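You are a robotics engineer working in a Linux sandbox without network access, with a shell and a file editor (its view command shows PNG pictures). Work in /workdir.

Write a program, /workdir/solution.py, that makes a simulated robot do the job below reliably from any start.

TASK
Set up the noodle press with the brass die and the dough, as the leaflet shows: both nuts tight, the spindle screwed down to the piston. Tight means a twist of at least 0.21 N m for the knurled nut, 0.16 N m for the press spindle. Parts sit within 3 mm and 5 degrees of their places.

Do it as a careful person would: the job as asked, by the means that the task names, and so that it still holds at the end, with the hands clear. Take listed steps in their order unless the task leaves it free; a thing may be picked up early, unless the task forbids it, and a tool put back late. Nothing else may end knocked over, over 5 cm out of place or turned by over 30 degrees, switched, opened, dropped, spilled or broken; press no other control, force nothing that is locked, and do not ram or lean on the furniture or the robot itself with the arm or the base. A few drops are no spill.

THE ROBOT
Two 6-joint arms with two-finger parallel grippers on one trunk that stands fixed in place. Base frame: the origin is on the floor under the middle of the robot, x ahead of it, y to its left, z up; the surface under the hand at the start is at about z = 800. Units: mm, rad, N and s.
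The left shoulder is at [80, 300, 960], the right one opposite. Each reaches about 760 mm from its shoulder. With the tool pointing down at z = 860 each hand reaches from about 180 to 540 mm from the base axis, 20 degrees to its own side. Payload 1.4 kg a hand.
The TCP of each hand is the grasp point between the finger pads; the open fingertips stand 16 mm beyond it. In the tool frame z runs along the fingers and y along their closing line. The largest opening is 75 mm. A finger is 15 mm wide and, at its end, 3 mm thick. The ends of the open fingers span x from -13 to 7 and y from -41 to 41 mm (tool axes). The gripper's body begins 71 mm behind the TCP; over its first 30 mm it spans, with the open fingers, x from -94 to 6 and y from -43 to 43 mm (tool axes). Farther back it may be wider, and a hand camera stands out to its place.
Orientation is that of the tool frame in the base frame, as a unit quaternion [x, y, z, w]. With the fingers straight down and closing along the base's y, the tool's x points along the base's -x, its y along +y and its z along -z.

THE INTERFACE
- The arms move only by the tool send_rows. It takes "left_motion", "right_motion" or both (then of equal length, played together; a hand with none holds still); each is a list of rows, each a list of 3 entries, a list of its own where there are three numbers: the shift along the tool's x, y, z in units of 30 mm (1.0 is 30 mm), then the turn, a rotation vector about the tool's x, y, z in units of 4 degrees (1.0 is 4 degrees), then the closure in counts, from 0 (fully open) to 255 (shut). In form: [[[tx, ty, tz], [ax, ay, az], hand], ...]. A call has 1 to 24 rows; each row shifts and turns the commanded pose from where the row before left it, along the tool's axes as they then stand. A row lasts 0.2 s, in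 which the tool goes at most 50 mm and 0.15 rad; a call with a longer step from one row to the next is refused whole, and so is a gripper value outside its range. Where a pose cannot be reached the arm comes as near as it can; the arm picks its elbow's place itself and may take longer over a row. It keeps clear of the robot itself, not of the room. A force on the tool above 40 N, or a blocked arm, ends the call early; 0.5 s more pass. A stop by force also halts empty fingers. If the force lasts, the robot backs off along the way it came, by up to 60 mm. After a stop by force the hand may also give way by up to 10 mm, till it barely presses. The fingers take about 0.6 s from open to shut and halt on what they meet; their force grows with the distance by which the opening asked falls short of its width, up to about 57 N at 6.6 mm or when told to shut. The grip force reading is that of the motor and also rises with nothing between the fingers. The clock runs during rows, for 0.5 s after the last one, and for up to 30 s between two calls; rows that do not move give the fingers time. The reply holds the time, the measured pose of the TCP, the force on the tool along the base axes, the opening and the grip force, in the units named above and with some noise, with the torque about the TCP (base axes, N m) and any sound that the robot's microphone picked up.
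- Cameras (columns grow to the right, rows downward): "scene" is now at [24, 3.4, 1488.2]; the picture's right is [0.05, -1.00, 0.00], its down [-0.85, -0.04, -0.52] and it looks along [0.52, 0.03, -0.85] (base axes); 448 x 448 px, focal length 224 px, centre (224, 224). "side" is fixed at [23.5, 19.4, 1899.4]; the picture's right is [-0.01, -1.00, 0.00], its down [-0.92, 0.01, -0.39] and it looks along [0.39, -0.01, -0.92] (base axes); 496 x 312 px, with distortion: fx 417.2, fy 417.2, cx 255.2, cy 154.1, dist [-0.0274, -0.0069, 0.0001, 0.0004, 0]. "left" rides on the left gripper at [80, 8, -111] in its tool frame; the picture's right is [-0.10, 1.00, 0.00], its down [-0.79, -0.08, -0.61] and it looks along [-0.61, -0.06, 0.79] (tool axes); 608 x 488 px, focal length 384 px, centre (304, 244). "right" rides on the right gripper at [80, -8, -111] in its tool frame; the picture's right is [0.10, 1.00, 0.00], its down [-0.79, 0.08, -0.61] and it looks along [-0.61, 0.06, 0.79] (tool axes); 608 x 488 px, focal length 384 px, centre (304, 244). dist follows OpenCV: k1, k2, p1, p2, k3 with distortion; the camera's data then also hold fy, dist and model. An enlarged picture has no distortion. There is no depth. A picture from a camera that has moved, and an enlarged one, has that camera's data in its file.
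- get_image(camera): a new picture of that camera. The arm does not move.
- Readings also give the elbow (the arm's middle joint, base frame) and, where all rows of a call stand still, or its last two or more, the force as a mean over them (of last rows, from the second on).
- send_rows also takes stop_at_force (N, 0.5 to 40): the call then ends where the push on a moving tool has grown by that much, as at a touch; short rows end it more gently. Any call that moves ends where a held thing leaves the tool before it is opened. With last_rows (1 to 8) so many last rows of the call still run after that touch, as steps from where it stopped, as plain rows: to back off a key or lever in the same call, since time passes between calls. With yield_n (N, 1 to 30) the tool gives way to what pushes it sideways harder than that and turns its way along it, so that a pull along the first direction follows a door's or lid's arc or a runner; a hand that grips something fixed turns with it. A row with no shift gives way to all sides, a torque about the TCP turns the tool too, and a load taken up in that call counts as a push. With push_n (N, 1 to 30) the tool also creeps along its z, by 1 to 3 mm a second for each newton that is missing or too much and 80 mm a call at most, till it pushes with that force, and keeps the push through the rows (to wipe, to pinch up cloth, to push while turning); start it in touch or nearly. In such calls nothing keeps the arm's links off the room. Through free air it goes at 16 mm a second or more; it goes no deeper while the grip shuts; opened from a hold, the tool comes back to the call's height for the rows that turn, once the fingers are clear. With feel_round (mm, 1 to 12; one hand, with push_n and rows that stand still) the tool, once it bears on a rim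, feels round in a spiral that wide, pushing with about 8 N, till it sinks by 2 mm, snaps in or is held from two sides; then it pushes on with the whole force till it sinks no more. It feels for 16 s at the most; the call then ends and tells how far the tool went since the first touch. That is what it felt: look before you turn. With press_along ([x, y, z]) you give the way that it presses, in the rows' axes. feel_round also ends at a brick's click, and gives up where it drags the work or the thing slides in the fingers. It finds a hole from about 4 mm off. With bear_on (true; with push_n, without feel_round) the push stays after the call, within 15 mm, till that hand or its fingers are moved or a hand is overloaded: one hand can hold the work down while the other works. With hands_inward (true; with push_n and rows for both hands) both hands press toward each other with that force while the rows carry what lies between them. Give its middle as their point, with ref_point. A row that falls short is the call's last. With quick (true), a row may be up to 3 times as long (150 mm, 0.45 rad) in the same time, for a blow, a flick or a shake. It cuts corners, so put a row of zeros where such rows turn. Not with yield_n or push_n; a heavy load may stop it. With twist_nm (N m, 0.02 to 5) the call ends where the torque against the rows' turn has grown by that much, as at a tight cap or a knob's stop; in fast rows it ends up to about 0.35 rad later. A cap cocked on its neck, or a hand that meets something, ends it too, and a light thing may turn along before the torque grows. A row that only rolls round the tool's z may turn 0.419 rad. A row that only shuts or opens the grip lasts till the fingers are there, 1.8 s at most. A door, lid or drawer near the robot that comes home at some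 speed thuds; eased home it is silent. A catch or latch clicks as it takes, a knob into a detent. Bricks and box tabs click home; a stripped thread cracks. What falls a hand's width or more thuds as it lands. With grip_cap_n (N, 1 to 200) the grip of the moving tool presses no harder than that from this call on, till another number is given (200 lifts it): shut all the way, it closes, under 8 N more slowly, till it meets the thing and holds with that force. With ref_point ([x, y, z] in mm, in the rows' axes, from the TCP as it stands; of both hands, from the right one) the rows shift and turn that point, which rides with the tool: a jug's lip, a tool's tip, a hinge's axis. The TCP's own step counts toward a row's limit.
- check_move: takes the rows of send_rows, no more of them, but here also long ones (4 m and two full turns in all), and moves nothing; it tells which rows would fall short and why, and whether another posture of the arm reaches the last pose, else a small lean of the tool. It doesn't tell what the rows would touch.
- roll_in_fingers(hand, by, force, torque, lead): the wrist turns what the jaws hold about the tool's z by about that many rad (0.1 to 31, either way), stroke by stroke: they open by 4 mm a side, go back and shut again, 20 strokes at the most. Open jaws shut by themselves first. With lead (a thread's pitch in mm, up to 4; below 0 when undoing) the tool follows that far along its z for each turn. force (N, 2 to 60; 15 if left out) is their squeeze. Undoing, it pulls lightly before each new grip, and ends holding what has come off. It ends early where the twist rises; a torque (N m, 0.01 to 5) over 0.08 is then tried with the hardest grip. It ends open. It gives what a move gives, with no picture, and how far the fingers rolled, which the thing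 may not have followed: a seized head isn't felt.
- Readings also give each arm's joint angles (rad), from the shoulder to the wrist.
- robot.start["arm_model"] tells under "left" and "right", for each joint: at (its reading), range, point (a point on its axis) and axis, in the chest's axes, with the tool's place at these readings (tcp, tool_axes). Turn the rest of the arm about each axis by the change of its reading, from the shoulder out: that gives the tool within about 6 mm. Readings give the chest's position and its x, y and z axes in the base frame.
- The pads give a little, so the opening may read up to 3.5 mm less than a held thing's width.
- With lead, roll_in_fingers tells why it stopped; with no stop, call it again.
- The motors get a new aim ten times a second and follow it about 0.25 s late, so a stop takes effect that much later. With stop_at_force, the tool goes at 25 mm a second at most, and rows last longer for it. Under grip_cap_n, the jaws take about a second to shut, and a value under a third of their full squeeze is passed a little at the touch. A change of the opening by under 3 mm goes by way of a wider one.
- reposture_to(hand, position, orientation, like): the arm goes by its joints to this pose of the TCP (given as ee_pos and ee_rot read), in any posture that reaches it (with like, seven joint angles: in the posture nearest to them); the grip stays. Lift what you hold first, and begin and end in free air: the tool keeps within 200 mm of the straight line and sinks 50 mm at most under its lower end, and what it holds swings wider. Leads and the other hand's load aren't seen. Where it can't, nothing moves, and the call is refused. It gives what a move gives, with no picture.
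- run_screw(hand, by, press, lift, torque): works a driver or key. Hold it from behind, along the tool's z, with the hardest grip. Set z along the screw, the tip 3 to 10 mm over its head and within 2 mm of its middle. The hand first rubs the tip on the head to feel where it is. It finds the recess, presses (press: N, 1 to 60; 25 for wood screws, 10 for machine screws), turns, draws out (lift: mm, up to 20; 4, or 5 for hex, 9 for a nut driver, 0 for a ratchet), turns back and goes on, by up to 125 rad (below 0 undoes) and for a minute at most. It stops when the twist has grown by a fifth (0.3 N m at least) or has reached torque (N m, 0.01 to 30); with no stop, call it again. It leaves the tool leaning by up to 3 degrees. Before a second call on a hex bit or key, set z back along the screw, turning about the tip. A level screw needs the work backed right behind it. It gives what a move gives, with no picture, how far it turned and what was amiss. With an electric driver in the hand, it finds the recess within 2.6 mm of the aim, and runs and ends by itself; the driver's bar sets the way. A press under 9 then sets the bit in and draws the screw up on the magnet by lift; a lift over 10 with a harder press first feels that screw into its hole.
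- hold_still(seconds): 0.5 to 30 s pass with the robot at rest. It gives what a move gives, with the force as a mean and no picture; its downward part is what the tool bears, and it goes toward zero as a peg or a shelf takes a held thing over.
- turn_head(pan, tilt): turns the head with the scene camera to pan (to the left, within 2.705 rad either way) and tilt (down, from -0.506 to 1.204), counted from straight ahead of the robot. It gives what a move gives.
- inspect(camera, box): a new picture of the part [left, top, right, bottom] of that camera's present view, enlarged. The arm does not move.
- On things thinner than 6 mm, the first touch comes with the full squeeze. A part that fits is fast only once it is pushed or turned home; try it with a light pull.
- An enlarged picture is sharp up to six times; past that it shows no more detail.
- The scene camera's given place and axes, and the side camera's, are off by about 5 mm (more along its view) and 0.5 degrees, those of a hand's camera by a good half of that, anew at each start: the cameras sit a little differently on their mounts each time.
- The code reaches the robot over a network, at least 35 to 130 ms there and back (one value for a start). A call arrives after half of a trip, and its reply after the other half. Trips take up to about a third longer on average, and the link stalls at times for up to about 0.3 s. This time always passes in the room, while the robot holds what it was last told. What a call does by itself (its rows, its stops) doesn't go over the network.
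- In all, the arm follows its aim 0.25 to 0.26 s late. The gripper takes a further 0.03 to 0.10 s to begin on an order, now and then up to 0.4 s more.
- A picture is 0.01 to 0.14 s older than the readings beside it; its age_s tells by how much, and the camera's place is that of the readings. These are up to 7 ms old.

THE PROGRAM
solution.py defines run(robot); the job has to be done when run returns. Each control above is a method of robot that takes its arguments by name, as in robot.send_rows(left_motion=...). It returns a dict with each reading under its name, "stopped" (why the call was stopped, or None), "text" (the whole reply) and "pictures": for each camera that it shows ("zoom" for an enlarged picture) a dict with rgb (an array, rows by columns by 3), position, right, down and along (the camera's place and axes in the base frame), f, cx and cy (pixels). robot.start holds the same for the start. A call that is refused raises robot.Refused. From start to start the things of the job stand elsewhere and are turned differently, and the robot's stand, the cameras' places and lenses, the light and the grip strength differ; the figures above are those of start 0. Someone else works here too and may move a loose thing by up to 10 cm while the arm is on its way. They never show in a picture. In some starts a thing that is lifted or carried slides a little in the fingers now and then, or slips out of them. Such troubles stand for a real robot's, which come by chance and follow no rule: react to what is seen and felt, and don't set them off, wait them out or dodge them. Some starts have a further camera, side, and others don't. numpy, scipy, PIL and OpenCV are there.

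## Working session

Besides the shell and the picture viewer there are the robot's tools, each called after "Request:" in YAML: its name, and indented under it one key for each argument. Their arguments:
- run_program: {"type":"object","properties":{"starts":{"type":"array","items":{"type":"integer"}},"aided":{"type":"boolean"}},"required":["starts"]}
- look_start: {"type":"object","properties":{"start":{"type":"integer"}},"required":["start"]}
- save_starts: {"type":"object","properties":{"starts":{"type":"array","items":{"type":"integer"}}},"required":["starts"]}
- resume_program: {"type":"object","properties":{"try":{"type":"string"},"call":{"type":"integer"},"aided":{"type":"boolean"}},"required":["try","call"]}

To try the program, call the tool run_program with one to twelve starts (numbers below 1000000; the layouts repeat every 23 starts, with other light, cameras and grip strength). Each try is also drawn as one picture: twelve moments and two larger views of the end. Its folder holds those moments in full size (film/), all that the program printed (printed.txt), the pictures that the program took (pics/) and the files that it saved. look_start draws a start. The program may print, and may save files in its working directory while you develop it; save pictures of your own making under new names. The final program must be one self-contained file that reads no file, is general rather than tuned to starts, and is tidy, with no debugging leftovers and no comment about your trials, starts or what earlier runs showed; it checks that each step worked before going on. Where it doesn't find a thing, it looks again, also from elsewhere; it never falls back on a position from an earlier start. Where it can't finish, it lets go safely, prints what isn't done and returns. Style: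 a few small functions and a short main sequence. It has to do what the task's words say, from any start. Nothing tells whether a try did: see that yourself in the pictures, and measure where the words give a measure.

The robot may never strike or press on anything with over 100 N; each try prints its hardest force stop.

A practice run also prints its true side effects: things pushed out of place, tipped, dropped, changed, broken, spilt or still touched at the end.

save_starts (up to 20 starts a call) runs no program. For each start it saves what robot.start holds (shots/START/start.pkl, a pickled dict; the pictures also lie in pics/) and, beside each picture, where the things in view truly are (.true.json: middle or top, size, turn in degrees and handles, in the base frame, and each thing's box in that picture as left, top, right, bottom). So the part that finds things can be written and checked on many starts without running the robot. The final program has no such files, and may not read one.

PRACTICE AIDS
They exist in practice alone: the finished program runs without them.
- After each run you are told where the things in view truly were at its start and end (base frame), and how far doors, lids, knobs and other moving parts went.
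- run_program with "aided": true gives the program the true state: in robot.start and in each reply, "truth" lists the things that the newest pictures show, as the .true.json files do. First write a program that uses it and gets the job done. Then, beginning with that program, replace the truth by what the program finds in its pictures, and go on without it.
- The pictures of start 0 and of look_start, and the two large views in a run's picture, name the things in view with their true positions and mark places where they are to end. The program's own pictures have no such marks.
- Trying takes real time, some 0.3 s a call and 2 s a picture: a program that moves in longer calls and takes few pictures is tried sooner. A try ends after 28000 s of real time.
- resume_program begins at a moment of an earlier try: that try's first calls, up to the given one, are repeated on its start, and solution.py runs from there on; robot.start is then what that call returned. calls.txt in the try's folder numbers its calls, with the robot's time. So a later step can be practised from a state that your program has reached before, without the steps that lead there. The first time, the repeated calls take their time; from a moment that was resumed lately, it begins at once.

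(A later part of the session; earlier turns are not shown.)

```bash
cd /workdir; cat src/d_vision.py
```

```text
# ---------------------------------------------------------------- pictures

def ramp(x, low, high):
    return np.clip((x - low) / (high - low), 0, 1)


def colour_cast(rgb):
    """The tint of a wide picture, as the log gain of each channel: most bright things here are grey."""
    level = np.log(np.reshape(rgb, (-1, 3))[::5] + 8.)
    bright = level[(level.mean(1) > np.median(level)) & (level.max(1) < 5.5)]
    return np.median(np.r_[bright - bright[:, 1:2], np.zeros((100, 3))], 0).astype(np.float32)


def colour_maps(rgb, cast):
    """How well each pixel agrees with each material's colour, from 0 to 1."""
    level = np.log(cv2.GaussianBlur(rgb.astype(np.float32), (0, 0), .8) * np.exp(-cast) + 8)
    red, blue = level[..., 0] - level[..., 1], level[..., 2] - level[..., 1]
    return {'any': np.ones_like(red), 'thread': np.ones_like(red),
            'green': ramp(-red, .03, .2) * ramp(-blue, -.25, -.1),
            'brass': ramp(np.exp(level[..., 1]) * (1 - np.exp(blue)), 14, 32) * ramp(-red, -.65, -.45),
            'wood': ramp(-blue, .17, .3) * ramp(red, .1, .19) * ramp(-red, -.9, -.7),
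            'blue': ramp(blue, .1, .3) * ramp(-red, .1, .3),
            'red': ramp(red, .38, .6),
            'black': ramp(-level.max(2), -5.1, -4.4) * ramp(-abs(red - .15), -.55, -.35)
            * ramp(-blue, -.5, -.3)}


class View:
    """A picture, together with the node of the camera that took it."""

    def __init__(self, picture, camera):
        self.camera, self.rgb = camera, np.asarray(picture['rgb'])
        self.f, self.centre = picture['f'], np.array([picture['cx'], picture['cy']]) - .5
        self.size = np.array(self.rgb.shape[1::-1])
        self.cache = {}
        self.tries = []

    @cached_property
    def image(self):
        return cv2.GaussianBlur(16 * np.sqrt(self.rgb.astype(np.float32) + 12), (0, 0), .7)

    @cached_property
    def colours(self):
        return colour_maps(self.rgb, self.camera.cast)

    @cached_property
    def half(self):
        cx, cy = (self.centre + .5) / 2
        rgb = cv2.resize(self.rgb, None, fx=.5, fy=.5, interpolation=cv2.INTER_AREA)
        return View(dict(rgb=rgb, f=self.f / 2, cx=cx, cy=cy), self.camera)

    def cut(self, points):
        """The part of the picture round these points."""
        pixels = self.project(points)
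        low = np.clip(pixels.min(0) - 20, 0, self.size - 40).astype(int)
        high = np.clip(pixels.max(0) + 20, low + 40, self.size).astype(int)
        cx, cy = self.centre + .5 - low
        return View(dict(rgb=self.rgb[low[1]:high[1], low[0]:high[0]], f=self.f, cx=cx, cy=cy), self.camera)

    def project(self, points):
        seen = apply(inv(self.camera.pose()), points)
        return self.centre + self.f * seen[..., :2] / np.maximum(seen[..., 2:], 1)

    def contains(self, pixels, margin=4):
        return ((pixels > margin) & (pixels < self.size - 1 - margin)).all(-1)

    def sample(self, image, pixels):
        grid = pixels.astype(np.float32)
        return cv2.remap(image, grid[..., 0], grid[..., 1], cv2.INTER_LINEAR,
                         borderMode=cv2.BORDER_REPLICATE)

    def edge_maps(self, colour, blur):
        """For eight directions, how near each pixel is to an edge beside that colour."""
        if 'edges' not in self.cache:
            gx, gy = (cv2.Sobel(self.image, cv2.CV_32F, *d) / 8 for d in ((1, 0), (0, 1)))
            xx, xy, yy = ((a * b).sum(2) for a, b in ((gx, gx), (gx, gy), (gy, gy)))
            slope = np.array([np.sqrt(abs(xx * c * c + 2 * xy * c * s + yy * s * s)) for c, s in
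                              np.float32([(np.cos(a), np.sin(a)) for a in np.arange(8) * np.pi / 8])])
            slope = (slope - 1.5 * np.roll(slope, 4, 0) - .8).clip(0)
            self.cache['edges'] = slope / (slope + 6)
        if (colour, blur) not in self.cache:
            beside = .2 + .8 * cv2.dilate(self.colours[colour], np.ones((5, 5)))
            maps = np.array([cv2.GaussianBlur(m * beside, (0, 0), blur) for m in self.cache['edges']])
            maps[:, [0, -1]] = maps[:, :, [0, -1]] = 0
            self.cache[colour, blur] = np.minimum(maps * np.hypot(blur, 1.2), 1).astype(np.float16)
        return self.cache[colour, blur]

    def support(self, edges, pixels, blur):
        """The mean edge response for each of many placings (pixels: placings, points, 2)."""
        u, v = np.moveaxis(np.clip(pixels + .5, 0, self.size - 1).astype(int), -1, 0)
        way = np.round(np.arctan2(edges.normal[:, 1], edges.normal[:, 0]) * 8 / np.pi).astype(int) % 8
        total = 0.
        for colour in set(edges.colour):
            own = edges.colour == colour
            total += self.edge_maps(colour, blur)[way[own], v[:, own], u[:, own]].sum(1, dtype=float)
        return total / len(way)

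    def nearest_edges(self, edges, reach):
        """Searches across the model's edges: the offset to a real edge, and its strength."""
        steps = np.arange(-reach - 3, reach + 3.01, .5)
        across = edges.pixel[:, None] + steps[:, None] * edges.normal[:, None]
        along = edges.normal[:, None, ::-1] * (1, -1)
        profile = sum(self.sample(self.image, across + k * along) for k in (-1.2, 0, 1.2)) / 3
        slope = norm(profile[:, 5:-3] - profile[:, 3:-5])[:, 1:-1]
        beside = np.zeros(across.shape[:2])
        for colour in set(edges.colour):
            own = edges.colour == colour
            beside[own] = self.sample(self.colours[colour], across[own])
        beside = .2 + .8 * np.maximum(beside[:, 1:-11], beside[:, 11:-1])
        left, middle, right, steps = slope[:, :-2], slope[:, 1:-1], slope[:, 2:], steps[6:-6]
        strength = ramp(middle, 2, 10) * beside * (middle > left) * (middle >= right)
        merit = strength * np.minimum(middle, 40) ** .5 * np.exp(-2 * (steps / reach) ** 2)
        best = np.arange(len(merit)), merit.argmax(1)
        bend = np.minimum(left[best] - 2 * middle[best] + right[best], -1e-6)
        return steps[best[1]] + np.clip((left[best] - right[best]) / bend / 4, -.3, .3), strength[best]


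class Edges:
    """The points of some parts' edges that a view should show."""

    def __init__(self, view, parts, others=(), most=None):
        eye = view.camera.pose()[:3, 3]
        bodies = [(body.solids, body.pose()) for body in (*parts, *others)]
        rows, colour, owner = [], [], []
        for index, (solids, T) in enumerate(bodies[:len(parts)]):
            sharp = view.f > 2 * norm(T[:3, 3] - eye)           # a thread then has no plain outline
            for solid in solids:
                for edge in () if sharp and solid.colour == 'thread' else solid.edges(apply(inv(T), eye)):
                    rows.append(np.c_[apply(T, edge[:, :3]), edge[:, 3:] @ T[:3, :3].T,
                                      np.full(len(edge), len(rows))])
                    colour += [solid.colour] * len(edge)
                    owner += [index] * len(edge)
        rows = np.vstack(rows)
        shown = np.flatnonzero(view.contains(view.project(rows[:, :3])))
        for solids, T in bodies:
            start = apply(inv(T), rows[shown, :3])
            way = apply(inv(T), eye) - start
            length = norm(way)
            free = np.ones(len(shown), bool)
            for solid in solids:
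                if solid.distance(apply(inv(T), eye)) > 0:
                    free &= ~solid.blocks(start, way / length[:, None], length)
            shown = shown[free]
        if most:
            shown = shown[::len(shown) // most + 1]
        self.parts, self.point, self.group = parts, rows[shown, :3], rows[shown, 6].astype(int)
        self.colour, self.owner = np.array(colour)[shown], np.array(owner)[shown]
        self.pixel = view.project(self.point)
        tangent = view.project(self.point + .1 * rows[shown, 3:6]) - self.pixel
        self.stretch = 10 * norm(tangent)                       # pixels per mm along the edge
        self.normal = tangent[:, ::-1] * (-1, 1) / (norm(tangent)[:, None] + 1e-9)
        self.scale = view.f / norm(self.point - eye)            # pixels per mm

    def swelling(self):
        """How far each edge would shift if its part were a little larger than its model."""
        columns = np.zeros((len(self.point), len(self.parts)))
        for index in set(self.owner):
            own = self.owner == index
            outward = self.pixel[own] - self.pixel[own].mean(0)
            columns[own, index] = (self.normal[own] * outward).sum(1) / (norm(outward).mean() + 1)
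        return .4 * self.scale[:, None] * columns

    def jacobian(self, view):
        """How each pixel (points, 2) moves with the belief's state."""
        T = view.camera.pose()
        seen = apply(inv(T), self.point)
        rate = (T[:3, :2].T - (seen[:, :2] / seen[:, 2:])[..., None] * T[:3, 2]) \
            * (view.f / seen[:, 2])[:, None, None]
        twist = np.concatenate([rate, np.cross((self.point - ORIGIN)[:, None], rate)], 2)
        relative = np.array([part.jacobian() for part in self.parts]) - view.camera.jacobian()
        return twist @ relative[self.owner]


def anneal(view, edges, J):
    """A random search, coarse to fine, for the state that lays the edges on the picture's."""
    _, gain, basis = np.linalg.svd(J.reshape(-1, J.shape[2]), full_matrices=False)
    gain /= np.sqrt(len(J))
    basis, gain = basis[gain > .3], gain[gain > .3]
    if not len(gain):
        return np.zeros(J.shape[2])
    J = (J @ basis.T).reshape(-1, len(gain)).T.astype(np.float32)
    random = np.random.default_rng(0)
    blurs = [b for b in (8, 5, 3) if gain[0] > 2 * b] + [1.8, 1.]
    tries = 1.2 * random.normal(size=(6000 if gain[0] > 6 else 1500, len(gain)))
    for blur in np.repeat(blurs, 2):
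        pixels = edges.pixel + (tries @ J).reshape(len(tries), -1, 2)
        merit = 150 * view.support(edges, pixels, blur) - (tries ** 2).sum(1) / 2
        best = tries[np.argsort(-merit)[:50]]
        jitter = np.minimum(.6 * blur / gain, .6) * random.uniform(.2, 1.3, (1200, 1))
        tries = np.r_[best, np.repeat(best, 24, 0) + jitter * random.normal(size=jitter.shape)]
    return best[0] @ basis


def align(view, parts, others, root):
    """The state that best explains a picture, given the root of its covariance: the shares of all
    edges and of the first part's that match, the change of state, and the information gained."""
    belief = view.camera.belief
    before, edges = belief.values(), Edges(view, parts, others, most=160)
    if len(edges.point) < 16:
        return 0., 0., None, None
    state, growth = anneal(view, edges, edges.jacobian(view) @ root), np.zeros(len(parts))
    for reach in (4, 3, 2.5, 2, 2):
        belief.set(before, root @ state)
        edges = Edges(view, parts, others)
        if len(edges.point) < 16:
            belief.set(before)
            return 0., 0., None, None
        slack, sizes = np.hypot(.3, .15 * edges.scale), edges.swelling()      # the models' own error
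        edges.pixel += edges.normal * (sizes @ growth)[:, None]
        reach += round(2 * np.median(slack) - .8)
        offset, strength = view.nearest_edges(edges, reach)
        match = strength / (1 + (offset / (.35 * reach)) ** 2) ** 2
        fellows = np.bincount(edges.group, match)[edges.group]
        weight = match / (.5 / np.minimum(edges.stretch, 1) + .5 * fellows * slack ** 2)
        rates = (edges.normal[:, :, None] * edges.jacobian(view)).sum(1)
        J, offset = rates @ root, offset + sizes @ growth + rates @ root @ state
        grow = np.linalg.solve(weight * sizes.T @ sizes + np.eye(len(parts)), weight * sizes.T)
        weighted = weight * rates.T - (weight * rates.T) @ sizes @ grow
        state = np.linalg.solve(root.T @ weighted @ J + np.eye(len(state)), root.T @ weighted @ offset)
        growth = grow @ (offset - J @ state)
    belief.set(before)
    view.tries.append((edges, match, state))
    own = match[edges.owner == 0]
    return match.mean(), own.sum() / max(len(own), 16), root @ state, weighted @ rates


def leeway(view, part, stray):
    """The root of the covariance that a part adds by straying; from afar its depth cannot be told."""
    ray = apply(inv(part.pose()), view.camera.pose()[:3, 3])
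    seen = np.eye(3) - np.outer(ray, ray) / (ray @ ray) * (norm(ray) > 300 and stray[2] > 0)
    return np.eye(len(part.belief.cov))[:, part.slots] @ part.freedom() @ block_diag(seen, np.eye(3)) * stray


def fit(view, parts, others=(), need=.25, stray=np.zeros(6)):
    """Corrects the belief by one picture, unless fewer edges match than needed. A poor match is tried
    again, allowing for twice the errors and for the first part having strayed, then for the stand too.
    Returns the share of the first part's edges that matched."""
    belief = view.camera.belief
    root = prior = belief.root()
    share, own, change, information = align(view, parts, others, root)
    loose = [leeway(view, parts[0], stray)] * int(min(share, own) < .45)
    loose += [np.c_[loose[0], leeway(view, part, spread(5, 0, 0, 5))]
              for part in parts if part.kind == 'stand' and share < .33]
    for extra in loose:
        second = align(view, parts, others, np.c_[2 * prior, extra])
        if second[0] + second[1] > share + own + .12:
            share, own, change, information = second
            root = np.c_[prior, extra]
    view.result = share, own, change
    if share < need:
        return 0.
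    belief.set(belief.values(), change)
    belief.cov = root @ np.linalg.solve(root.T @ information @ root + np.eye(root.shape[1]), root.T)
    if parts[0].kind == 'spindle':
        fit_thread(view, parts[0])
    return own


def fit_thread(view, spindle):
    """Corrects the belief by where the spindle's thread shows, which is known by its pitch."""
    belief, T, eye = spindle.belief, spindle.pose(), view.camera.pose()[:3, 3]
    side = np.cross(T[:3, 2], eye - T[:3, 3])
    if view.f * norm(side) < 1.2 * norm(eye - T[:3, 3]) ** 2:
        return
    side /= norm(side)
    heights, steps = np.arange(0, 68, .5), np.arange(-30, 30.1, .25)
    pixels = view.project(apply(T, heights[:, None] * UP)[:, None] + steps[:, None] * side)
    strip = view.sample(view.image, pixels).mean(2)
    rows, offsets = [], []
    for first in range(2, 96, 13):
        band = slice(first, first + 40)
        waves = [abs(np.hanning(40) * np.exp(2j * np.pi * heights[band] / pitch) @ strip[band]) / 10
                 for pitch in (THREADS['spindle'][0], 10)]
        stripes = ramp(waves[0] - .5 * waves[1], 2, 8) * view.contains(pixels[band]).all(0)
        across = abs(np.arange(-10, 10.1, .25))
        score = np.convolve(stripes, np.where(across < 7, 1, -1) / 55, 'same')
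        if score.max() > .5:
            offsets.append(steps[score > score.max() - .08].mean())
            point = apply(T, heights[band].mean() * UP)
            rows.append(np.r_[side, np.cross(point - ORIGIN, side)]
                        @ (spindle.jacobian() - view.camera.jacobian()))
    view.result += (np.round(offsets, 1),)
    agree = abs(offsets - np.median(offsets or [0])) < 2.5
    if agree.sum() > max(1, len(rows) / 2):
        J, offsets = np.array(rows)[agree], np.array(offsets)[agree]
        gain = belief.cov @ J.T @ inv(J @ belief.cov @ J.T + .5 * np.eye(len(J)))
        belief.set(belief.values(), gain @ offsets)
        belief.cov -= gain @ J @ belief.cov
```

```bash
cd /workdir; cat src/e_arm.py src/f_cell.py
```

```text
# ---------------------------------------------------------------- the arms

JOINTS = [0, 1, 3, 4, 5, 6]
FRICTION = np.array([6, 24, 18, 22, 18, 16]) * 1e-3     # how far each joint trails its aim
PLAY = np.full(6, .12 * DEG)                            # what the calibration leaves unexplained
PARKED = np.array([-.5, -.45, 1.95, 1.2, .82, -1.65])   # aside, the camera toward the middle


class Arm:
    """One arm: its kinematics, its estimated errors, and the rows that move it."""

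    def __init__(self, robot, belief, name):
        self.robot, self.belief, self.name = robot, belief, name
        self.side = 1 if name == 'left' else -1
        model, chest = robot.start['arm_model'][name], robot.start['chest position']
        self.home, self.range = np.array(model['at'])[JOINTS], np.array(model['range'])[JOINTS]
        self.points = np.array(model['point'])[JOINTS] + chest
        self.axes = np.array(model['axis'])[JOINTS]
        self.axes /= norm(self.axes)[:, None]
        self.tool = frame(np.add(model['tcp'], chest), rot(rotvec(np.transpose(model['tool_axes']))))
        self.value = np.zeros(18)                       # per joint: zero error, sag, play
        belief.add(self, np.r_[np.array([1, 2, 2, 3, 3, 3]) * DEG, np.full(6, .002), PLAY])
        self.q, self.closure, self.held = self.home, 0, None
        self.checked, self.adrift = False, False
        self.leads = np.array([-FRICTION, FRICTION])    # aim less reading, going down and going up
        self.read(robot.start)
        self.aim, self.parked = self.chain(np.array([self.q, PARKED]))[0]
        self.mount = inv(self.aim) @ camera_pose(robot.start['pictures'][name])
        self.camera = Node(belief, self, self.mount, spread(2, 2.5, .3, .3))
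        self.camera.cast = colour_cast(robot.start['pictures'][name]['rgb'])
        fingers = Node(belief, self, np.eye(4), spread(.3, .5))
        fingers.kind, fingers.solids = 'fingers', finger_outline(self.opening)
        fit(View(robot.start['pictures'][name], self.camera), [fingers])

    def chain(self, q):
        """The tool's pose and the joints' points and axes, for one or many sets of angles."""
        turn = (np.atleast_2d(q) - self.home)[:, :, None, None]
        T, points, axes = np.tile(np.eye(4), (len(turn), 1, 1)), [], []
        for j, (point, axis) in enumerate(zip(self.points, self.axes)):
            points.append(T[:, :3, :3] @ point + T[:, :3, 3])
            axes.append(T[:, :3, :3] @ axis)
            K, link = np.cross(np.eye(3), axis), np.tile(np.eye(4), (len(turn), 1, 1))
            link[:, :3, :3] += np.sin(turn[:, j]) * K + (1 - np.cos(turn[:, j])) * (K @ K)
            link[:, :3, 3] = point - link[:, :3, :3] @ point
            T = T @ link
        result = T @ self.tool, np.stack(points, 1), np.stack(axes, 1)
        return result if np.ndim(q) == 2 else [item[0] for item in result]

    def load(self, q):
        """Roughly the torque of the arm's own weight on each joint, N m."""
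        _, points, axes = self.chain(q)
        arms = points[..., None, 1:, :] - points[..., :, None, :]
        masses = np.triu(np.tile([.5, 1., .8, .5, .6], (6, 1)))
        return .0098 * (np.cross(arms, -UP) * axes[..., None, :] * masses[..., None]).sum((-1, -2))

    def true(self, q):
        return q + self.value[:6] + self.value[6:12] * self.load(q) + self.value[12:]

    def solve(self, poses, start=None):
        """The angles that give these poses, and by how much they fall short."""
        poses = np.reshape(poses, (-1, 4, 4))
        q = np.tile(self.home if start is None else start, (len(poses), 1))
        if start is None:
            dx, dy = (poses[:, :2, 3] - 120 * poses[:, :2, 2] - self.points[0, :2]).T
            q[:, 0] = np.arctan2(dy, dx) * self.axes[0, 2]
        for _ in range(25):
            T, points, axes = self.chain(q)
            miss = np.c_[poses[:, :3, 3] - T[:, :3, 3],
                         200 * rotvec(poses[:, :3, :3] @ np.swapaxes(T[:, :3, :3], 1, 2))]
            if norm(miss).max() < .01:
                break
            J = np.concatenate([np.cross(axes, T[:, None, :3, 3] - points), 200 * axes], 2)
            step = np.linalg.solve(J @ np.swapaxes(J, 1, 2) + 30 * np.eye(6), J @ miss[..., None])[..., 0]
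            q = np.clip(q + step / np.maximum(abs(step).max(1, keepdims=True) / .5, 1), *self.range.T)
        return q, norm(miss)

    def angles(self, poses, start=None):
        """The readings at which the tool truly has these poses, and the room left to the limits."""
        q, miss = self.solve(poses, start)
        q = 2 * q - self.true(q)
        low = np.maximum(self.range[:, 0], [-9, -9, .45, -9, .25, -9])
        high = np.minimum(self.range[:, 1], [9, 9, 2.7, 9, 2.9, 9])
        return q, np.where(miss < .5, np.minimum(q - low, high - q).min(1), -1)

    @staticmethod
    def changed(value, change):
        return value + change

    def pose(self):
        if self.cached[0] is not self.value:
            self.cached = self.value, self.chain(self.true(self.q))
        return self.cached[1][0]

    def corners(self):
        return np.vstack([solid.corners for solid in self.solids])

    def jacobian(self):
        self.pose()
        _, points, axes = self.cached[1]
        twists = np.c_[np.cross(axes, ORIGIN - points), axes].T
        J = np.zeros((6, len(self.belief.cov)))
        J[:, self.slots] = np.c_[twists, twists * self.load(self.q), twists]
        return J

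    def locate(self, reading, joints=None):
        """Takes in a reading of the tool's pose and, if given, the coarser one of the joints."""
        q = self.solve(reading, self.q)[0][0]
        if joints is not None:
            T, points, axes = self.chain(q)
            J = np.c_[np.cross(axes, T[:3, 3] - points), 70 * axes]
            q = q + np.linalg.solve(J @ J.T / 150 ** 2 + np.eye(6), np.array(joints)[JOINTS] - q)
        keep = np.exp(-abs(q - self.q) / .2 - 1e-3)
        self.belief.loosen(self.slots[12:], np.diag(PLAY * np.sqrt(1 - keep ** 2)), keep)
        self.q, self.value, self.cached = q, self.value * np.r_[np.ones(12), keep], (None, None)

    def read(self, reply):
        def own(key):
            return np.array(reply[f'{self.name}_{key}'], float)
        self.locate(frame(own('ee_pos'), Rotation.from_quat(own('ee_rot')).as_matrix()), own('joint angles'))
        self.force, self.torque = own('ft_force'), own('ft_torque')
        self.opening = float(own('opening'))
        self.solids = hand_solids(round(self.opening))

    def rows_to(self, aims):
        """Rows that lead the commanded pose through these poses, in steps that are allowed."""
        rows, passed = [], [self.aim]
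        for aim in aims:
            start = passed[-1]
            whole = inv(start) @ aim
            count = int(max(norm(whole[:3, 3]) / 48, norm(rotvec(whole[:3, :3])) / .145)) + 1
            for k in range(1, count + 1):
                passed.append(between(start, aim, k / count))
                step = inv(passed[-2]) @ passed[-1]
                rows.append([(step[:3, 3] / 30).tolist(), (rotvec(step[:3, :3]) / (4 * DEG)).tolist(),
                             int(self.closure)])
        return rows, passed

    def send(self, aims, **options):
        """Plays commanded poses, one a row. Returns why the arm stopped early, or None."""
        rows, passed = self.rows_to(aims)
        for first in range(0, len(rows), 24):
            reply = self.robot.send_rows(**{self.name + '_motion': rows[first:first + 24]}, **options)
            self.read(reply)
            self.aim = passed[min(first + 24, len(rows))]
            stopped = reply['stopped'] or ('out of reach' if 'out of reach' in reply['text'] else None)
            if stopped or self.adrift:
                self.resync()
            if self.held and self.closure == 255 and (self.opening < 6 or 'left the tool' in str(stopped)):
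                part, self.held = self.held, None
                part.parent = None
                raise Failed(f'the {part.name} slipped out')
            if stopped:
                return stopped
        return None

    def follow(self, path, rest=2, free=True, **options):
        """Moves along joint angles, one set a row, each joint led by what its friction takes.
        A move in free air also teaches how much that is."""
        aims, start, way = [], self.q, np.zeros(6)
        for step, q in zip(np.diff([start, *path], axis=0), path):
            way = np.clip(way + step / .004, -1, 1)
            lead = self.leads.mean(0) + way * np.ptp(self.leads, axis=0) / 2
            aims.append(np.clip(q + lead, self.range[:, 0] + .01, self.range[:, 1] - .01))
        stopped = self.send(self.chain(np.array(aims + aims[-1:] * rest))[0], **options)
        if free and not stopped:
            way = np.where(abs(way) == 1, way, np.sign(self.q - start) * (abs(self.q - start) > .006))
            self.leads += .4 * (way == [[-1], [1]]) * (aims[-1] - self.q - self.leads).clip(-.03, .03)
            half = np.clip(np.ptp(self.leads, axis=0) / 2, .6 * FRICTION, 1.8 * FRICTION)
            self.leads = self.leads.mean(0).clip(-.015, .015) + np.array([-half, half])
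        return stopped

    def sweep(self, stations, speed=40., **options):
        """Moves through sets of joint angles, easing in and out; speed is in mm a row."""
        stations = np.vstack([self.q, stations])
        poses = self.chain(stations)[0]
        turns = norm(rotvec(poses[1:, :3, :3] @ np.swapaxes(poses[:-1, :3, :3], 1, 2)))
        lengths = np.maximum(norm(np.diff(poses[:, :3, 3], axis=0)), 330 * turns) + 1e-6
        marks = np.r_[0, np.cumsum(lengths)]
        count = int(marks[-1] / speed) + 2
        pace = np.cumsum(np.minimum(np.minimum(np.arange(count), np.arange(count)[::-1]) + .7, 2))
        path = np.array([np.interp(pace / pace[-1] * marks[-1], marks, q) for q in stations.T]).T
        return self.follow(path, **options)

    def glide(self, goal, speed=15., **options):
        """Moves the tool straight to a pose, or as near as the joints allow."""
        start = self.pose()
        count = int(norm(goal[:3, 3] - start[:3, 3]) / 25) + 1
        path, _ = self.angles([between(start, goal, k / count) for k in range(1, count + 1)], self.q)
        return self.sweep(path, speed, **options)

    def above(self, q, height):
        """These readings with the fingertips higher by the shoulder alone."""
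        T, points, axes = self.chain(q)
        return q + np.eye(6)[1] * height / np.cross(axes[1], apply(T, TIP) - points[1])[2]

    def rise(self, height, speed=8., **options):
        """Moves up or down by the shoulder alone; friction keeps the other joints where they are."""
        path = np.linspace(self.q, self.above(self.q, height), int(abs(height) / speed) + 2)
        return self.follow(path[1:], **options)

    def nudge(self, change):
        """Shifts some joints a little. They stick and slip, so each backs off and comes in anew."""
        goal, back = self.q + change, -.022 * np.sign(abs(change))
        return self.follow([goal + back, goal + back, goal + back / 2, goal])

    def wiggle(self, centre, radius):
        """Circles the wrist round some readings while the shoulder keeps pressing, so that a held
        part finds its seat."""
        middle = self.solve(self.aim, self.q)[0][0]
        middle[3:5] = (centre + self.leads.mean(0))[3:5]
        row = np.arange(1, 25)[:, None]
        size = np.interp(row, [0, 2, 15, 23], [0, 1, 1, 0]) * (FRICTION + radius / 185)
        circle = np.eye(6)[3] * np.cos(row * np.pi / 4) + np.eye(6)[4] * np.sin(row * np.pi / 4)
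        self.send(self.chain(middle + size * circle)[0])

    def resync(self):
        """Gives the arm an absolute aim where it stands; a stop or a search leaves that unknown."""
        self.aim = self.chain(self.q + self.leads.mean(0))[0]
        try:
            self.read(self.robot.reposture_to(
                hand=self.name, position=self.aim[:3, 3].tolist(), like=np.insert(self.q, 2, 0).tolist(),
                orientation=Rotation.from_matrix(self.aim[:3, :3]).as_quat().tolist()))
            self.adrift = False
        except self.robot.Refused:                      # too near the body; once more after the next move
            self.adrift = True

    def grip(self, opening, force=200):
        self.closure = round(255 * (1 - np.clip(opening / 75, 0, 1)))
        self.send([self.aim], grip_cap_n=force)

    def offset(self, tool, points):
        """By how much some points of the tool would miss their places in the pose `tool` if the
        shoulder alone lowered it, and the turns of the other joints that would mend that."""
        goal, q = apply(tool, points), self.true(self.q)
        for _ in range(3):
            q = self.above(q, (goal - apply(self.chain(q)[0], points))[:, 2].mean())
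        T, pivots, axes = self.chain(q)
        miss = (goal - apply(T, points)) * (1, 1, .4)
        rates = (np.cross(axes[:, None], apply(T, points) - pivots[:, None]) * (1, 1, .4)).reshape(6, -1)
        rates -= np.outer(rates[:, 2::3].sum(1) / rates[1, 2::3].sum(), rates[1])
        rates[[0, 2, 5]] *= len(points) > 1
        change = np.linalg.solve(rates @ rates.T + 100 * np.eye(6), rates @ miss.ravel())
        return norm(miss).max(), change, abs(change) * norm(rates) / np.sqrt(len(points))

    def line_up(self, tool, points, tolerance):
        """Sets the arm so that the shoulder alone would lower some points of the tool to their goal."""
        level = apply(self.pose(), TIP)[2]
        for attempt in range(9):
            miss, change, effect = self.offset(tool, points)
            if miss < tolerance * (1 + .1 * attempt):
                break
            q = self.q + change.clip(-.08, .08) * (effect >= min(.5 * tolerance, effect.max()))
            sunk = level - apply(self.chain(self.true(q))[0], TIP)[2]
            if self.nudge((self.above(q, sunk) if abs(sunk) > 3 else q) - self.q):
                break


def camera_pose(picture):
    axes = np.c_[picture['right'], picture['down'], picture['along']]
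    return frame(picture['position'], rot(rotvec(axes)))


def leaning(azimuth, lean):
    """The tool pointing down and, by `lean`, toward `azimuth`; the fingers close level."""
    return rot(azimuth * UP) @ rot([0, np.pi - lean, 0])



# ---------------------------------------------------------------- the work cell

SIGHT = np.array([-.36, 0, .93])        # a hand camera's line of sight clear of the fingers
SEEN = .15                              # the share of its edges that a part shows at the least


class Cell:
    """The robot, the things before it, and the ways to see them and to move among them."""

    def __init__(self, robot):
        self.robot, self.belief = robot, Belief()
        self.lenses, self.busy, self.absent = robot.start['pictures'], None, set()
        self.footing = []                   # points where things have stood, so on the table
        self.table = Node(self.belief, None, raised(np.eye(4), TABLE), spread(0, 1.5))
        self.arms = [Arm(robot, self.belief, name) for name in ('left', 'right')]
        self.parts = {name: Part(self.belief, name, name.replace('second ', ''))
                      for name in (*SHAPES, 'second nut')}
        self.parts['trunk'].put(self.table, self.table.pose() @ turned(np.pi / 2), np.zeros(6))
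        robot.turn_head(pan=0., tilt=1.)
        picture = robot.get_image(camera='scene')['pictures']['scene']
        self.head = Node(self.belief, None, camera_pose(picture), spread(4, 6, .5, .5))
        self.head.cast = colour_cast(picture['rgb'])

    def known(self, but=()):
        return [part for part in self.parts.values() if part.known and part not in but]

    def view(self, arm=None, points=None):
        """A picture from a hand or the head, enlarged to hold the points if any are given."""
        name, camera = (arm.name, arm.camera) if arm else ('scene', self.head)
        if points is None:
            picture = self.robot.get_image(camera=name)['pictures'][name]
            camera.cast = .7 * camera.cast + .3 * colour_cast(picture['rgb'])
        else:
            lens, seen = self.lenses[name], apply(inv(camera.pose()), points)
            size = np.array(lens['rgb'].shape[1::-1])
            pixels = size / 2 + lens['f'] * seen[:, :2] / np.maximum(seen[:, 2:], 1)
            half = size / 2 * np.clip(((np.ptp(pixels, axis=0) + 16) / size).max(), 1 / 6, 1)
            middle = np.clip((pixels.min(0) + pixels.max(0)) / 2, half, size - half)
            box = np.r_[np.ceil(middle - half), middle + half].astype(int).tolist()
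            picture = self.robot.inspect(camera=name, box=box)['pictures']['zoom']
        if arm:
            arm.locate(camera_pose(picture) @ inv(arm.mount))
        return View(picture, camera)

    def mosaic(self):
        """A sharp picture of the work area, put together from close-ups by the head."""
        lens = self.lenses['scene']
        size = np.array(lens['rgb'].shape[1::-1])
        seen = apply(inv(self.head.pose()), [(x, y, TABLE) for x in (170, 760) for y in (-530, 530)])
        pixels = np.clip(size / 2 + lens['f'] * seen[:, :2] / seen[:, 2:], 0, size)
        side = size // 5
        count = np.ceil(np.ptp(pixels, axis=0) / side).clip(1, 5).astype(int)
        first = np.clip((pixels.min(0) + pixels.max(0) - count * side) / 2, 0, size - count * side).astype(int)
        corners = [[first + side * (i, j) for i in range(count[0])] for j in range(count[1])]
        tiles = [[self.robot.inspect(camera='scene', box=np.r_[c, c + side].tolist())['pictures']['zoom']
                  for c in row] for row in corners]
        rgb = np.vstack([np.hstack([tile['rgb'] for tile in row]) for row in tiles])
        return View(dict(tiles[0][0], rgb=rgb), self.head)

    def match(self, view, parts, need=.2, stray=np.zeros(6)):
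        return fit(view, list(dict.fromkeys(parts)), self.known(but=parts) + self.arms, need, stray)

    def look(self, arm, *parts, stray=np.zeros(6)):
        """Corrects the belief by a hand's picture of these parts; tells whether the first was there."""
        return self.match(self.view(arm), parts, stray=stray) >= SEEN

    def press(self):
        """The stand and what is on it."""
        stand = self.parts['stand']
        return [part for part in self.parts.values() if stand in (part, part.parent)]

    def gaps(self, points, ignore=()):
        """How far each point is from the nearest thing."""
        gaps = np.full(points.shape[:-1], 85.)
        bodies = [(part, part.pose()) for part in self.known(but=ignore)]
        for part, pose in bodies + [(arm, arm.parked) for arm in self.arms if arm not in ignore]:
            local, corners = apply(inv(pose), points), part.corners()
            near = ((local > corners.min(0) - 100) & (local < corners.max(0) + 100)).all(-1)
            for solid in part.solids if near.any() else ():
                margin = 45 * (part in self.arms)           # the robot keeps its arms apart
                gaps[near] = np.minimum(gaps[near], solid.distance(local[near]) - margin)
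        return gaps

    def clearance(self, arm, q, opening, ignore=(), load=True):
        """For each set of readings, the least gap between the arm with its load and the rest."""
        tool, joints, _ = arm.chain(arm.true(q))
        balls = hand_balls(opening, arm.side)
        if arm.held and load:
            corners = apply(arm.held.value, arm.held.corners())
            balls = np.r_[balls, np.c_[corners, np.ones(len(corners))]]
        links = [joints[:, 4], joints[:, 3]] + [joints[:, 3] + k * (joints[:, 2] - joints[:, 3])
                                                for k in (.25, .5)]
        points = np.concatenate([apply(tool, balls[:, :3]), np.stack(links, 1)], 1)
        if not load:                                # at work the fingers may be just above things
            points[:, :32, 2] += np.tile([10, 8, 5, 2, 0, 0, 0, 0], 4)
        gaps = np.minimum(self.gaps(points, (arm, arm.held, *ignore)), points[..., 2] - self.table.pose()[2, 3])
        return (gaps - np.r_[balls[:, 3], np.full(len(links), 45)]).min(1)

    def vantage(self, arm, middle, distance, like=None, ignore=()):
        """Readings, near to `like`, from which the hand's camera has a free view of a point."""
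        turns = [leaning(azimuth, lean) for lean in LEANS[:-2] for azimuth in AZIMUTHS]
        tools = np.array([frame(middle - R @ (distance * SIGHT + arm.mount[:3, 3]), R) for R in turns])
        q, room = arm.angles(tools)
        if room.max() <= 0:
            raise Failed(f'the {arm.name} hand cannot reach')
        q, eyes = q[room > 0], apply(tools[room > 0], arm.mount[None, :3, 3])
        sight = self.gaps(middle + np.linspace(.1, .9, 17)[:, None] * (eyes - middle), (arm, arm.held, *ignore))
        cost = norm(q - (arm.q if like is None else like)) + (12 - sight.min(1)).clip(0) / 15 \
            + (30 - self.clearance(arm, q, arm.opening)).clip(0) / 8
        return q[cost.argmin()]

    def route(self, arm, goal):
        """The best of some ways over and round things to these readings."""
        best = np.inf, None
        for rise, fall, fold in np.ndindex(5, 5, 3):
            up = np.eye(6)[1] * -.15
            stations = np.array([arm.q, arm.q + rise * up, goal + fall * up, goal])
            stations[1:3, 1:3] += fold * np.array([-.2, .2])
            path = np.vstack([np.linspace(a, b, n, endpoint=False) for a, b, n in
                              zip(stations, stations[1:], (5, 16, 5))] + [goal])
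            steps = norm(np.diff(arm.chain(path)[0][:, :3, 3], axis=0))
            if steps.sum() > best[0] or ((path < arm.range[:, 0]) | (path > arm.range[:, 1])).any():
                continue
            gaps = self.clearance(arm, path, arm.opening)
            cost = steps.sum() + steps @ (35 - np.minimum(gaps[1:], gaps[:-1])).clip(0) ** 2 / 30
            if cost < best[0] and gaps.min() >= min(3, gaps[0] - 1, gaps[-1] - 1):
                best = cost, path
        if best[1] is None:
            raise Failed(f'the {arm.name} hand finds no free way')
        return best[1][1:]

    def travel(self, arm, goal, speed=40.):
        stopped = arm.sweep(self.route(arm, goal), speed)
        if stopped == 'out of reach':
            arm.sweep(self.route(arm, goal), speed)
        elif stopped:
            raise Failed(f'the {arm.name} hand was stopped on its way')

    def park(self, arm):
        """Takes an arm aside, to where its camera watches the press."""
        q = PARKED + np.random.default_rng(0).uniform(-1, 1, (6000, 6)) * (.2, .2, .3, .33, .5, .3)
        cost, tools = norm(q - PARKED) / 8, arm.chain(arm.true(q))[0]
        if self.parts['stand'].known:
            seen = apply(inv(tools), [apply(self.parts['stand'].pose(), 170 * UP)])[:, 0]
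            sight = seen - arm.mount[:3, 3]
            cost += norm(sight / norm(sight)[:, None] - (-.28, 0, .96)) - norm(seen).clip(max=350) / 1500
        if norm(q[cost.argmin()] - arm.q) > .25:
            self.travel(arm, q[cost.argmin()])
        arm.parked = arm.pose()
        if self.busy is arm:
            self.busy = None

    def watch(self, arm, part, place, stray=np.zeros(6)):
        """Corrects the belief by a close-up, from a hand or the head, of a part and its place."""
        points = np.r_[apply(part.pose(), part.corners()), [place]]
        points = np.r_[points + 18, points - 18]
        return self.match(self.view(arm, points), [part, *self.press()], stray=stray) >= SEEN

    def use(self, arm):
        """Clears the other arm away; an arm's first job is to look at the stand, to learn its errors."""
        other, stand = self.arms[arm is self.arms[0]], self.parts['stand']
        if self.busy is not arm:
            self.park(other)
            self.look(other, *self.press())
        self.busy = arm
        if not arm.checked:
            dx, dy, _ = stand.pose()[:3, 3] - arm.points[0]
            like = frame(stand.pose()[:3, 3] + 250 * UP, leaning(np.arctan2(dy, dx), 35 * DEG))
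            like = arm.solve(like @ frame(-200 * UP))[0][0]
            self.travel(arm, self.vantage(arm, stand.middle(), 380, like, self.press()))
            if not self.look(arm, *self.press()):
                raise Failed('the stand is not where it was')
            arm.checked = True
```

```bash
cd /workdir; cat src/g_find.py src/h_plan.py
```

```text
# ---------------------------------------------------------------- finding things

FOUND = .3                              # the share of its edges that shows that a thing is there
SEARCH_ORDER = ('stand', 'leaflet', 'block', 'spindle', 'yoke', 'die', 'board', 'piston', 'nut', 'second nut',
                'barrel', 'spare die', 'dough')


def ground(cell, points, thing):
    """The points set down on the table, or on the flat thing that a thing would stand on there."""
    points = points * (1, 1, 0) + cell.table.pose()[:3, 3]
    heights = np.zeros(len(points))
    for part in cell.known():
        if part.kind in ('stand', 'block', 'board') and thing.kind in GRIPS:
            over = part.solids[0].distance(apply(inv(part.pose()), points + 4 * UP)) < -3
            heights[over] = part.solids[0].corners[:, 2].max()
    return points + heights[:, None] * UP


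def candidates(cell, view, part, rests):
    """Poses on the table at which a part's edges find support in a view, the best first."""
    body, large = part.solids[0], part.kind == 'leaflet'
    steps = np.arange(-60, 60, 8 if large else 3)
    spots = np.array([(x, y, 0) for x in (np.arange(590, 951, 120) if large else np.arange(230, 711, 120))
                      for y in range(-480, 481, 120)])[:, None] + [(x, y, 0.) for x in steps for y in steps]
    colour = cv2.dilate(view.colours[body.colour], np.ones((7, 7)))
    part.parent, found = None, []
    for patch in [ground(cell, patch, part) for patch in spots]:
        anchor = patch.mean(0)
        patch = patch[cell.gaps(patch + 9 * UP, [cell.parts['block']] * (part.kind == 'spindle')) > 4]
        for rest in rests if len(patch) else ():
            pixels = view.project(patch + apply(rest, body.corners).mean(0))
            likely = patch[view.contains(pixels, 12) & (view.sample(colour, pixels[None])[0] > .4)]
            if len(likely):
                model = Part(Belief(), part.name, part.kind)
                model.value = frame(anchor) @ rest
                edges = Edges(view, [model], most=70)
                if len(edges.point) >= 16:
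                    support = view.support(edges, view.project(edges.point + (likely - anchor)[:, None]), 1.8)
                    for _ in range(1 if len(rests) > 1 else 4):
                        best = likely[support.argmax()]
                        found.append((support.max(), frame(best) @ rest))
                        support[norm(likely - best) < 15] = 0
    return [pose for _, pose in sorted(found, key=lambda item: -item[0])]


def suppose(cell, part, pose):
    """Takes a part to rest near this pose."""
    sigma = spread(3, 0, 2 * (part.kind == 'spindle'), 4 * (part.kind in RESTS))
    part.put(cell.table, pose, sigma if tilt(pose) < 1 else np.array([3, .5, 3, 0, 6 * DEG, 0]))


def close_up(view, part):
    return view.cut(apply(part.pose(), part.corners()))


def plausible(cell, view, part):
    """From 0 to 1: a thing stands out by its colour, is neither inside nor wholly behind another,
    and was not missed there."""
    body, block = part.solids[0], cell.parts['block']
    weight = .7 ** sum(norm(part.middle() - spot) < 20 for spot in part.missed)
    if part.kind == 'spindle' and tilt(part.pose()) < 1:                    # it stands only in its block
        if block.known and norm((part.pose() - block.pose())[:2, 3]) < 12:
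            return 1.
        weight *= .65
    core = body.corners - body.corners.mean(0)
    points = apply(part.pose(), body.corners - np.array([1, .6, .2, -.6])[:, None, None] * core)
    if cell.gaps(points[:3], [part]).min() < -3:
        return 0.
    pixels = view.project(points[1:])
    pixels[2] += 14 * view.f / 1000 * np.sign(pixels[2] - pixels[1])
    colour = view.sample(view.colours[body.colour], pixels)
    contrast = 1 if body.colour == 'any' else colour[:2].mean() - colour[2].mean()
    view.tries.append(contrast)
    shown, whole = (len(Edges(view, [part], others).point) for others in (cell.known(but=[part]), []))
    return weight * ramp(contrast, -.1, .35) * ramp(shown / (whole + 1), .1, .7)


def search(cell, view, part, rests):
    """Looks for a part all over the table. Returns the best match's share of edges and its pose."""
    best, tried, others = (0., frame()), [], cell.known(but=[part]) + cell.arms
    for pose in candidates(cell, view.half if view.f > 700 else view, part, rests)[:600]:
        if len(tried) == 30 or (len(tried) > 2 and best[0] > .5):
            break
        if all(norm(pose[:3, 3] - other) > 12 for other in tried):
            suppose(cell, part, pose)
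            if plausible(cell, view, part) > .3:
                tried.append(pose[:3, 3])
                part.loosen(spread(3, 0) * (tilt(pose) < 1))
                _, share, change, _ = align(close_up(view, part), [part], others, cell.belief.root())
                if share > best[0]:
                    part.value = part.changed(part.value, change[part.slots])
                    best = max(best, (share * plausible(cell, view, part), part.pose()), key=lambda item: item[0])
    return best


def locate(cell, view, part):
    """Finds a part in a view: where it was, else upright anywhere, else toppled."""
    before = part.value
    if part.known:
        part.loosen(spread(.5, 0, 0, .3) * (tilt(part.pose()) < 1))
        if cell.match(close_up(view, part), [part], max(FOUND, .7 * part.share)):
            return True
    share, pose = search(cell, view, part, RESTS.get(part.kind, [frame()]))
    if part.kind in TOPPLED and share < .5:
        other = search(cell, view, part, TOPPLED[part.kind])
        share, pose = other if other[0] > share * (1.4 if share > FOUND else 1) else (share, pose)
    if part.kind == 'stand' and before[:3, 0] @ pose[:3, 0] < 0:     # keep its ends apart
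        pose = pose @ turned(np.pi)
    suppose(cell, part, pose)
    part.share = share
    if share < FOUND or not cell.match(close_up(view, part), [part]):
        part.parent = None
    else:
        cell.footing += list(apply(part.pose(), part.corners()[::5] / 5)[:, :2])
    return part.known


def survey(cell):
    """With both arms aside, finds all that is on the table."""
    for arm in cell.arms:
        cell.park(arm)
    view = cell.mosaic()
    for name in SEARCH_ORDER:
        part = cell.parts[name]
        if part.parent in (None, cell.table) and part.kind not in cell.absent:
            if not locate(cell, cell.view() if name == 'leaflet' else view, part) and part.kind not in SEATS:
                cell.absent.add(part.kind)
    cell.absent.discard('stand')
    if not cell.parts['stand'].known:
        raise Failed('the stand cannot be found')


def look_around(cell, part):
    """Looks for a part with the hands' cameras, which see what is hidden from the head."""
    stand = cell.parts['stand'].pose()[:3, 3]
    for arm in cell.arms:
        cell.use(arm)
        for point in (stand * (1.25, 1.25, 1), np.array([380, 330 * arm.side, TABLE])):
            cell.travel(arm, cell.vantage(arm, point, 340))
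            if locate(cell, cell.view(arm), part):
                return
    raise Failed(f'the {part.name} cannot be found')


# ---------------------------------------------------------------- choosing hand and grasp

LEANS = np.array([10, 20, 28, 35, 41, 46, 52, 60, 68, 100, 125]) * DEG    # the last for what has toppled
AZIMUTHS = np.arange(36) * 10 * DEG
RELEASE = 12                            # by so much the fingers open to let go of a part

Move = namedtuple('Move', 'merit arm hold goal')


def grasp(kind, azimuth, lean):
    """The tool's pose in the frame of a part."""
    R, beyond = leaning(azimuth, lean), 7 * (lean - 32 * DEG)
    return frame([beyond * np.cos(azimuth), beyond * np.sin(azimuth), GRIPS[kind][0]] - R @ TIP, R)


def rate(cell, arm, part, pose, gap, headroom):
    """For each lean and azimuth, how well the hand holds the part at a pose; 0 if it cannot.
    The fingers need `gap` more than the part's width, and the hand `headroom` above."""
    tools = pose @ np.array([grasp(part.kind, a, lean) for lean in LEANS for a in AZIMUTHS])
    merit = np.zeros(len(tools))
    outward = (tools[:, :2, 3] - arm.points[0, :2]) * tools[:, :2, 2]
    wanted = outward.sum(1) > -.3 * norm(outward) if tilt(pose) < 1 else abs(tools[:, 2, 1]) < .1
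    tried = np.flatnonzero(wanted & (tools[:, 2, 2] < 0))
    q, room = arm.angles(tools[tried])
    room = np.minimum(room, arm.angles(raised(tools[tried], headroom))[1] + .1)
    tried, q, room = tried[room > .04], q[room > .04], room[room > .04]
    if len(tried):
        ignore = [part] + [cell.parts['barrel']] * (part.kind == 'piston')
        height, width, _ = GRIPS[part.kind]
        opening = min(width + gap, 75)
        clear = cell.clearance(arm, q, opening, ignore, load=False)
        reach = tools[tried, :3, 3] - arm.points[0] - 40 * UP      # lowered by the shoulder, the hand drifts
        drift = reach[:, 2] * (reach[:, :2] * tools[tried, :2, 1]).sum(1) / norm(reach[:, :2]) ** 2
        drift *= (part.corners()[:, 2].max() - height) / (opening - width)
        merit[tried] = np.minimum(room / .3, 1) ** .5 * np.clip(clear / 13, 0, 1) / (1 + (3 * drift) ** 4)
    for hand, way in part.grasps:                           # a grasp that came to nothing counts less
        merit *= 1 - .4 * (hand is arm) * (tools[:, :3, 2] @ way > .95)
    return merit.reshape(len(LEANS), len(AZIMUTHS)) * (1 - .4 * ramp(-arm.side * pose[1, 3], 120, 320))


def stroke_merit(merit, steps):
    """For each lean and azimuth, the least merit in a clockwise stroke of so many steps."""
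    return np.min([np.roll(merit, k, 1) for k in range(steps + 1)], 0)


def plan_strokes(cell, part):
    """The best way to turn a part on its thread: the arm, its lean, its first and last azimuth."""
    best = 0, None
    for arm in cell.arms:
        merit = rate(cell, arm, part, frame(part.pose()[:3, 3]), 19, 25)
        for steps in (9,) if part.kind == 'spindle' else range(3, 13):
            score = stroke_merit(merit, steps) * np.cos(LEANS / 2)[:, None] * (steps + (arm is cell.busy))
            lean, first = np.unravel_index(score.argmax(), score.shape)
            if score.max() > best[0]:
                best = score.max(), (arm, LEANS[lean], AZIMUTHS[first], AZIMUTHS[first] - AZIMUTHS[steps])
    if not best[1]:
        raise Failed(f'no hand can turn the {part.name}')
    return best[1]


def pair(part, takes, gives, goal, seated):
    """The best move with one grasp, given each arm's merits at both ends. The goal is turned to suit it."""
    steps, best = np.arange(len(AZIMUTHS)), Move(0, None, None, None)
    allowed = np.ones((len(steps), len(steps)))
    if part.kind == 'yoke':                                 # best crosswise, with both studs in view
        allowed *= ((steps[:, None] - steps) % 18 == 0) * (1 - .5 * seated * (1 - abs(np.sin(AZIMUTHS))))
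    if part.kind == 'spindle':
        allowed *= (steps[:, None] % 9 == 0) * (1 - .3 * (steps[:, None] % 18 == 0))
    for (arm, take), give in zip(takes.items(), gives.values()):
        if part.kind in THREADS and seated:
            give = np.max([stroke_merit(give, count) * (count / 4) ** .5 for count in (2, 3, 4)], 0)
            give *= np.cos(LEANS.clip(max=1.2))[:, None] ** .5
        merit = take[:, :, None] * give[:, None] * allowed * np.cos(LEANS / 2)[:, None, None]
        lean, a, b = np.unravel_index(merit.argmax(), merit.shape)
        if merit.max() > best.merit:
            best = Move(merit.max(), arm, grasp(part.kind, AZIMUTHS[a], LEANS[lean]),
                        goal @ turned(AZIMUTHS[b] - AZIMUTHS[a]))
    return best


def free_spots(cell, part):
    """Some places on the table with room for a part, apart from one another."""
    spots = np.array([(x, y, cell.table.pose()[2, 3]) for x in range(260, 581, 20) for y in range(-280, 281, 20)])
    room = cell.gaps(spots + 5 * UP, [part]) - norm(part.corners()[:, :2]).max().clip(max=45) \
        - norm(spots[:, :2] - (380, 0)) / 30
    room *= Delaunay(cell.footing).find_simplex(spots[:, :2]) >= 0
    found = []
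    while room.max() > 0 and len(found) < 8:
        found.append(spots[room.argmax()])
        room[norm(spots - found[-1]) < 80] = 0
    return found


def relay_poses(cell, part):
    """Poses on the table where a part could be set down to be gripped anew."""
    if tilt(part.pose()) > 1:
        rests = headings(0, 360, 90, TOPPLED[part.kind][0])
    else:
        rests = headings(0, 180 * (part.kind != 'spindle'), 45 if part.kind == 'yoke' else 180)
    poses = [frame(spot) @ rest for spot in free_spots(cell, part) for rest in rests]
    return [pose for pose in poses if cell.gaps(apply(pose, part.corners()), [part]).min() > 15]


def plan_moves(cell, part, goal):
    """One move that takes a part to its goal or, where that is awkward, two by way of the table."""
    def merits(pose, gap=30, headroom=40):
        return {arm: rate(cell, arm, part, pose, gap, headroom) for arm in cell.arms}

    def worth(moves):
        return min(move.merit for move in moves) * .6 ** len(moves)

    takes, gives = merits(part.pose()), merits(goal, RELEASE, 25)
    best = [pair(part, takes, gives, goal, True)]
    for pose in relay_poses(cell, part) if best[0].merit < .35 else ():
        there = merits(pose)
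        best = max(best, [pair(part, takes, there, pose, False), pair(part, there, gives, goal, True)], key=worth)
    if not best[0].merit:
        raise Failed(f'no hand can bring the {part.name}')
    return best
```

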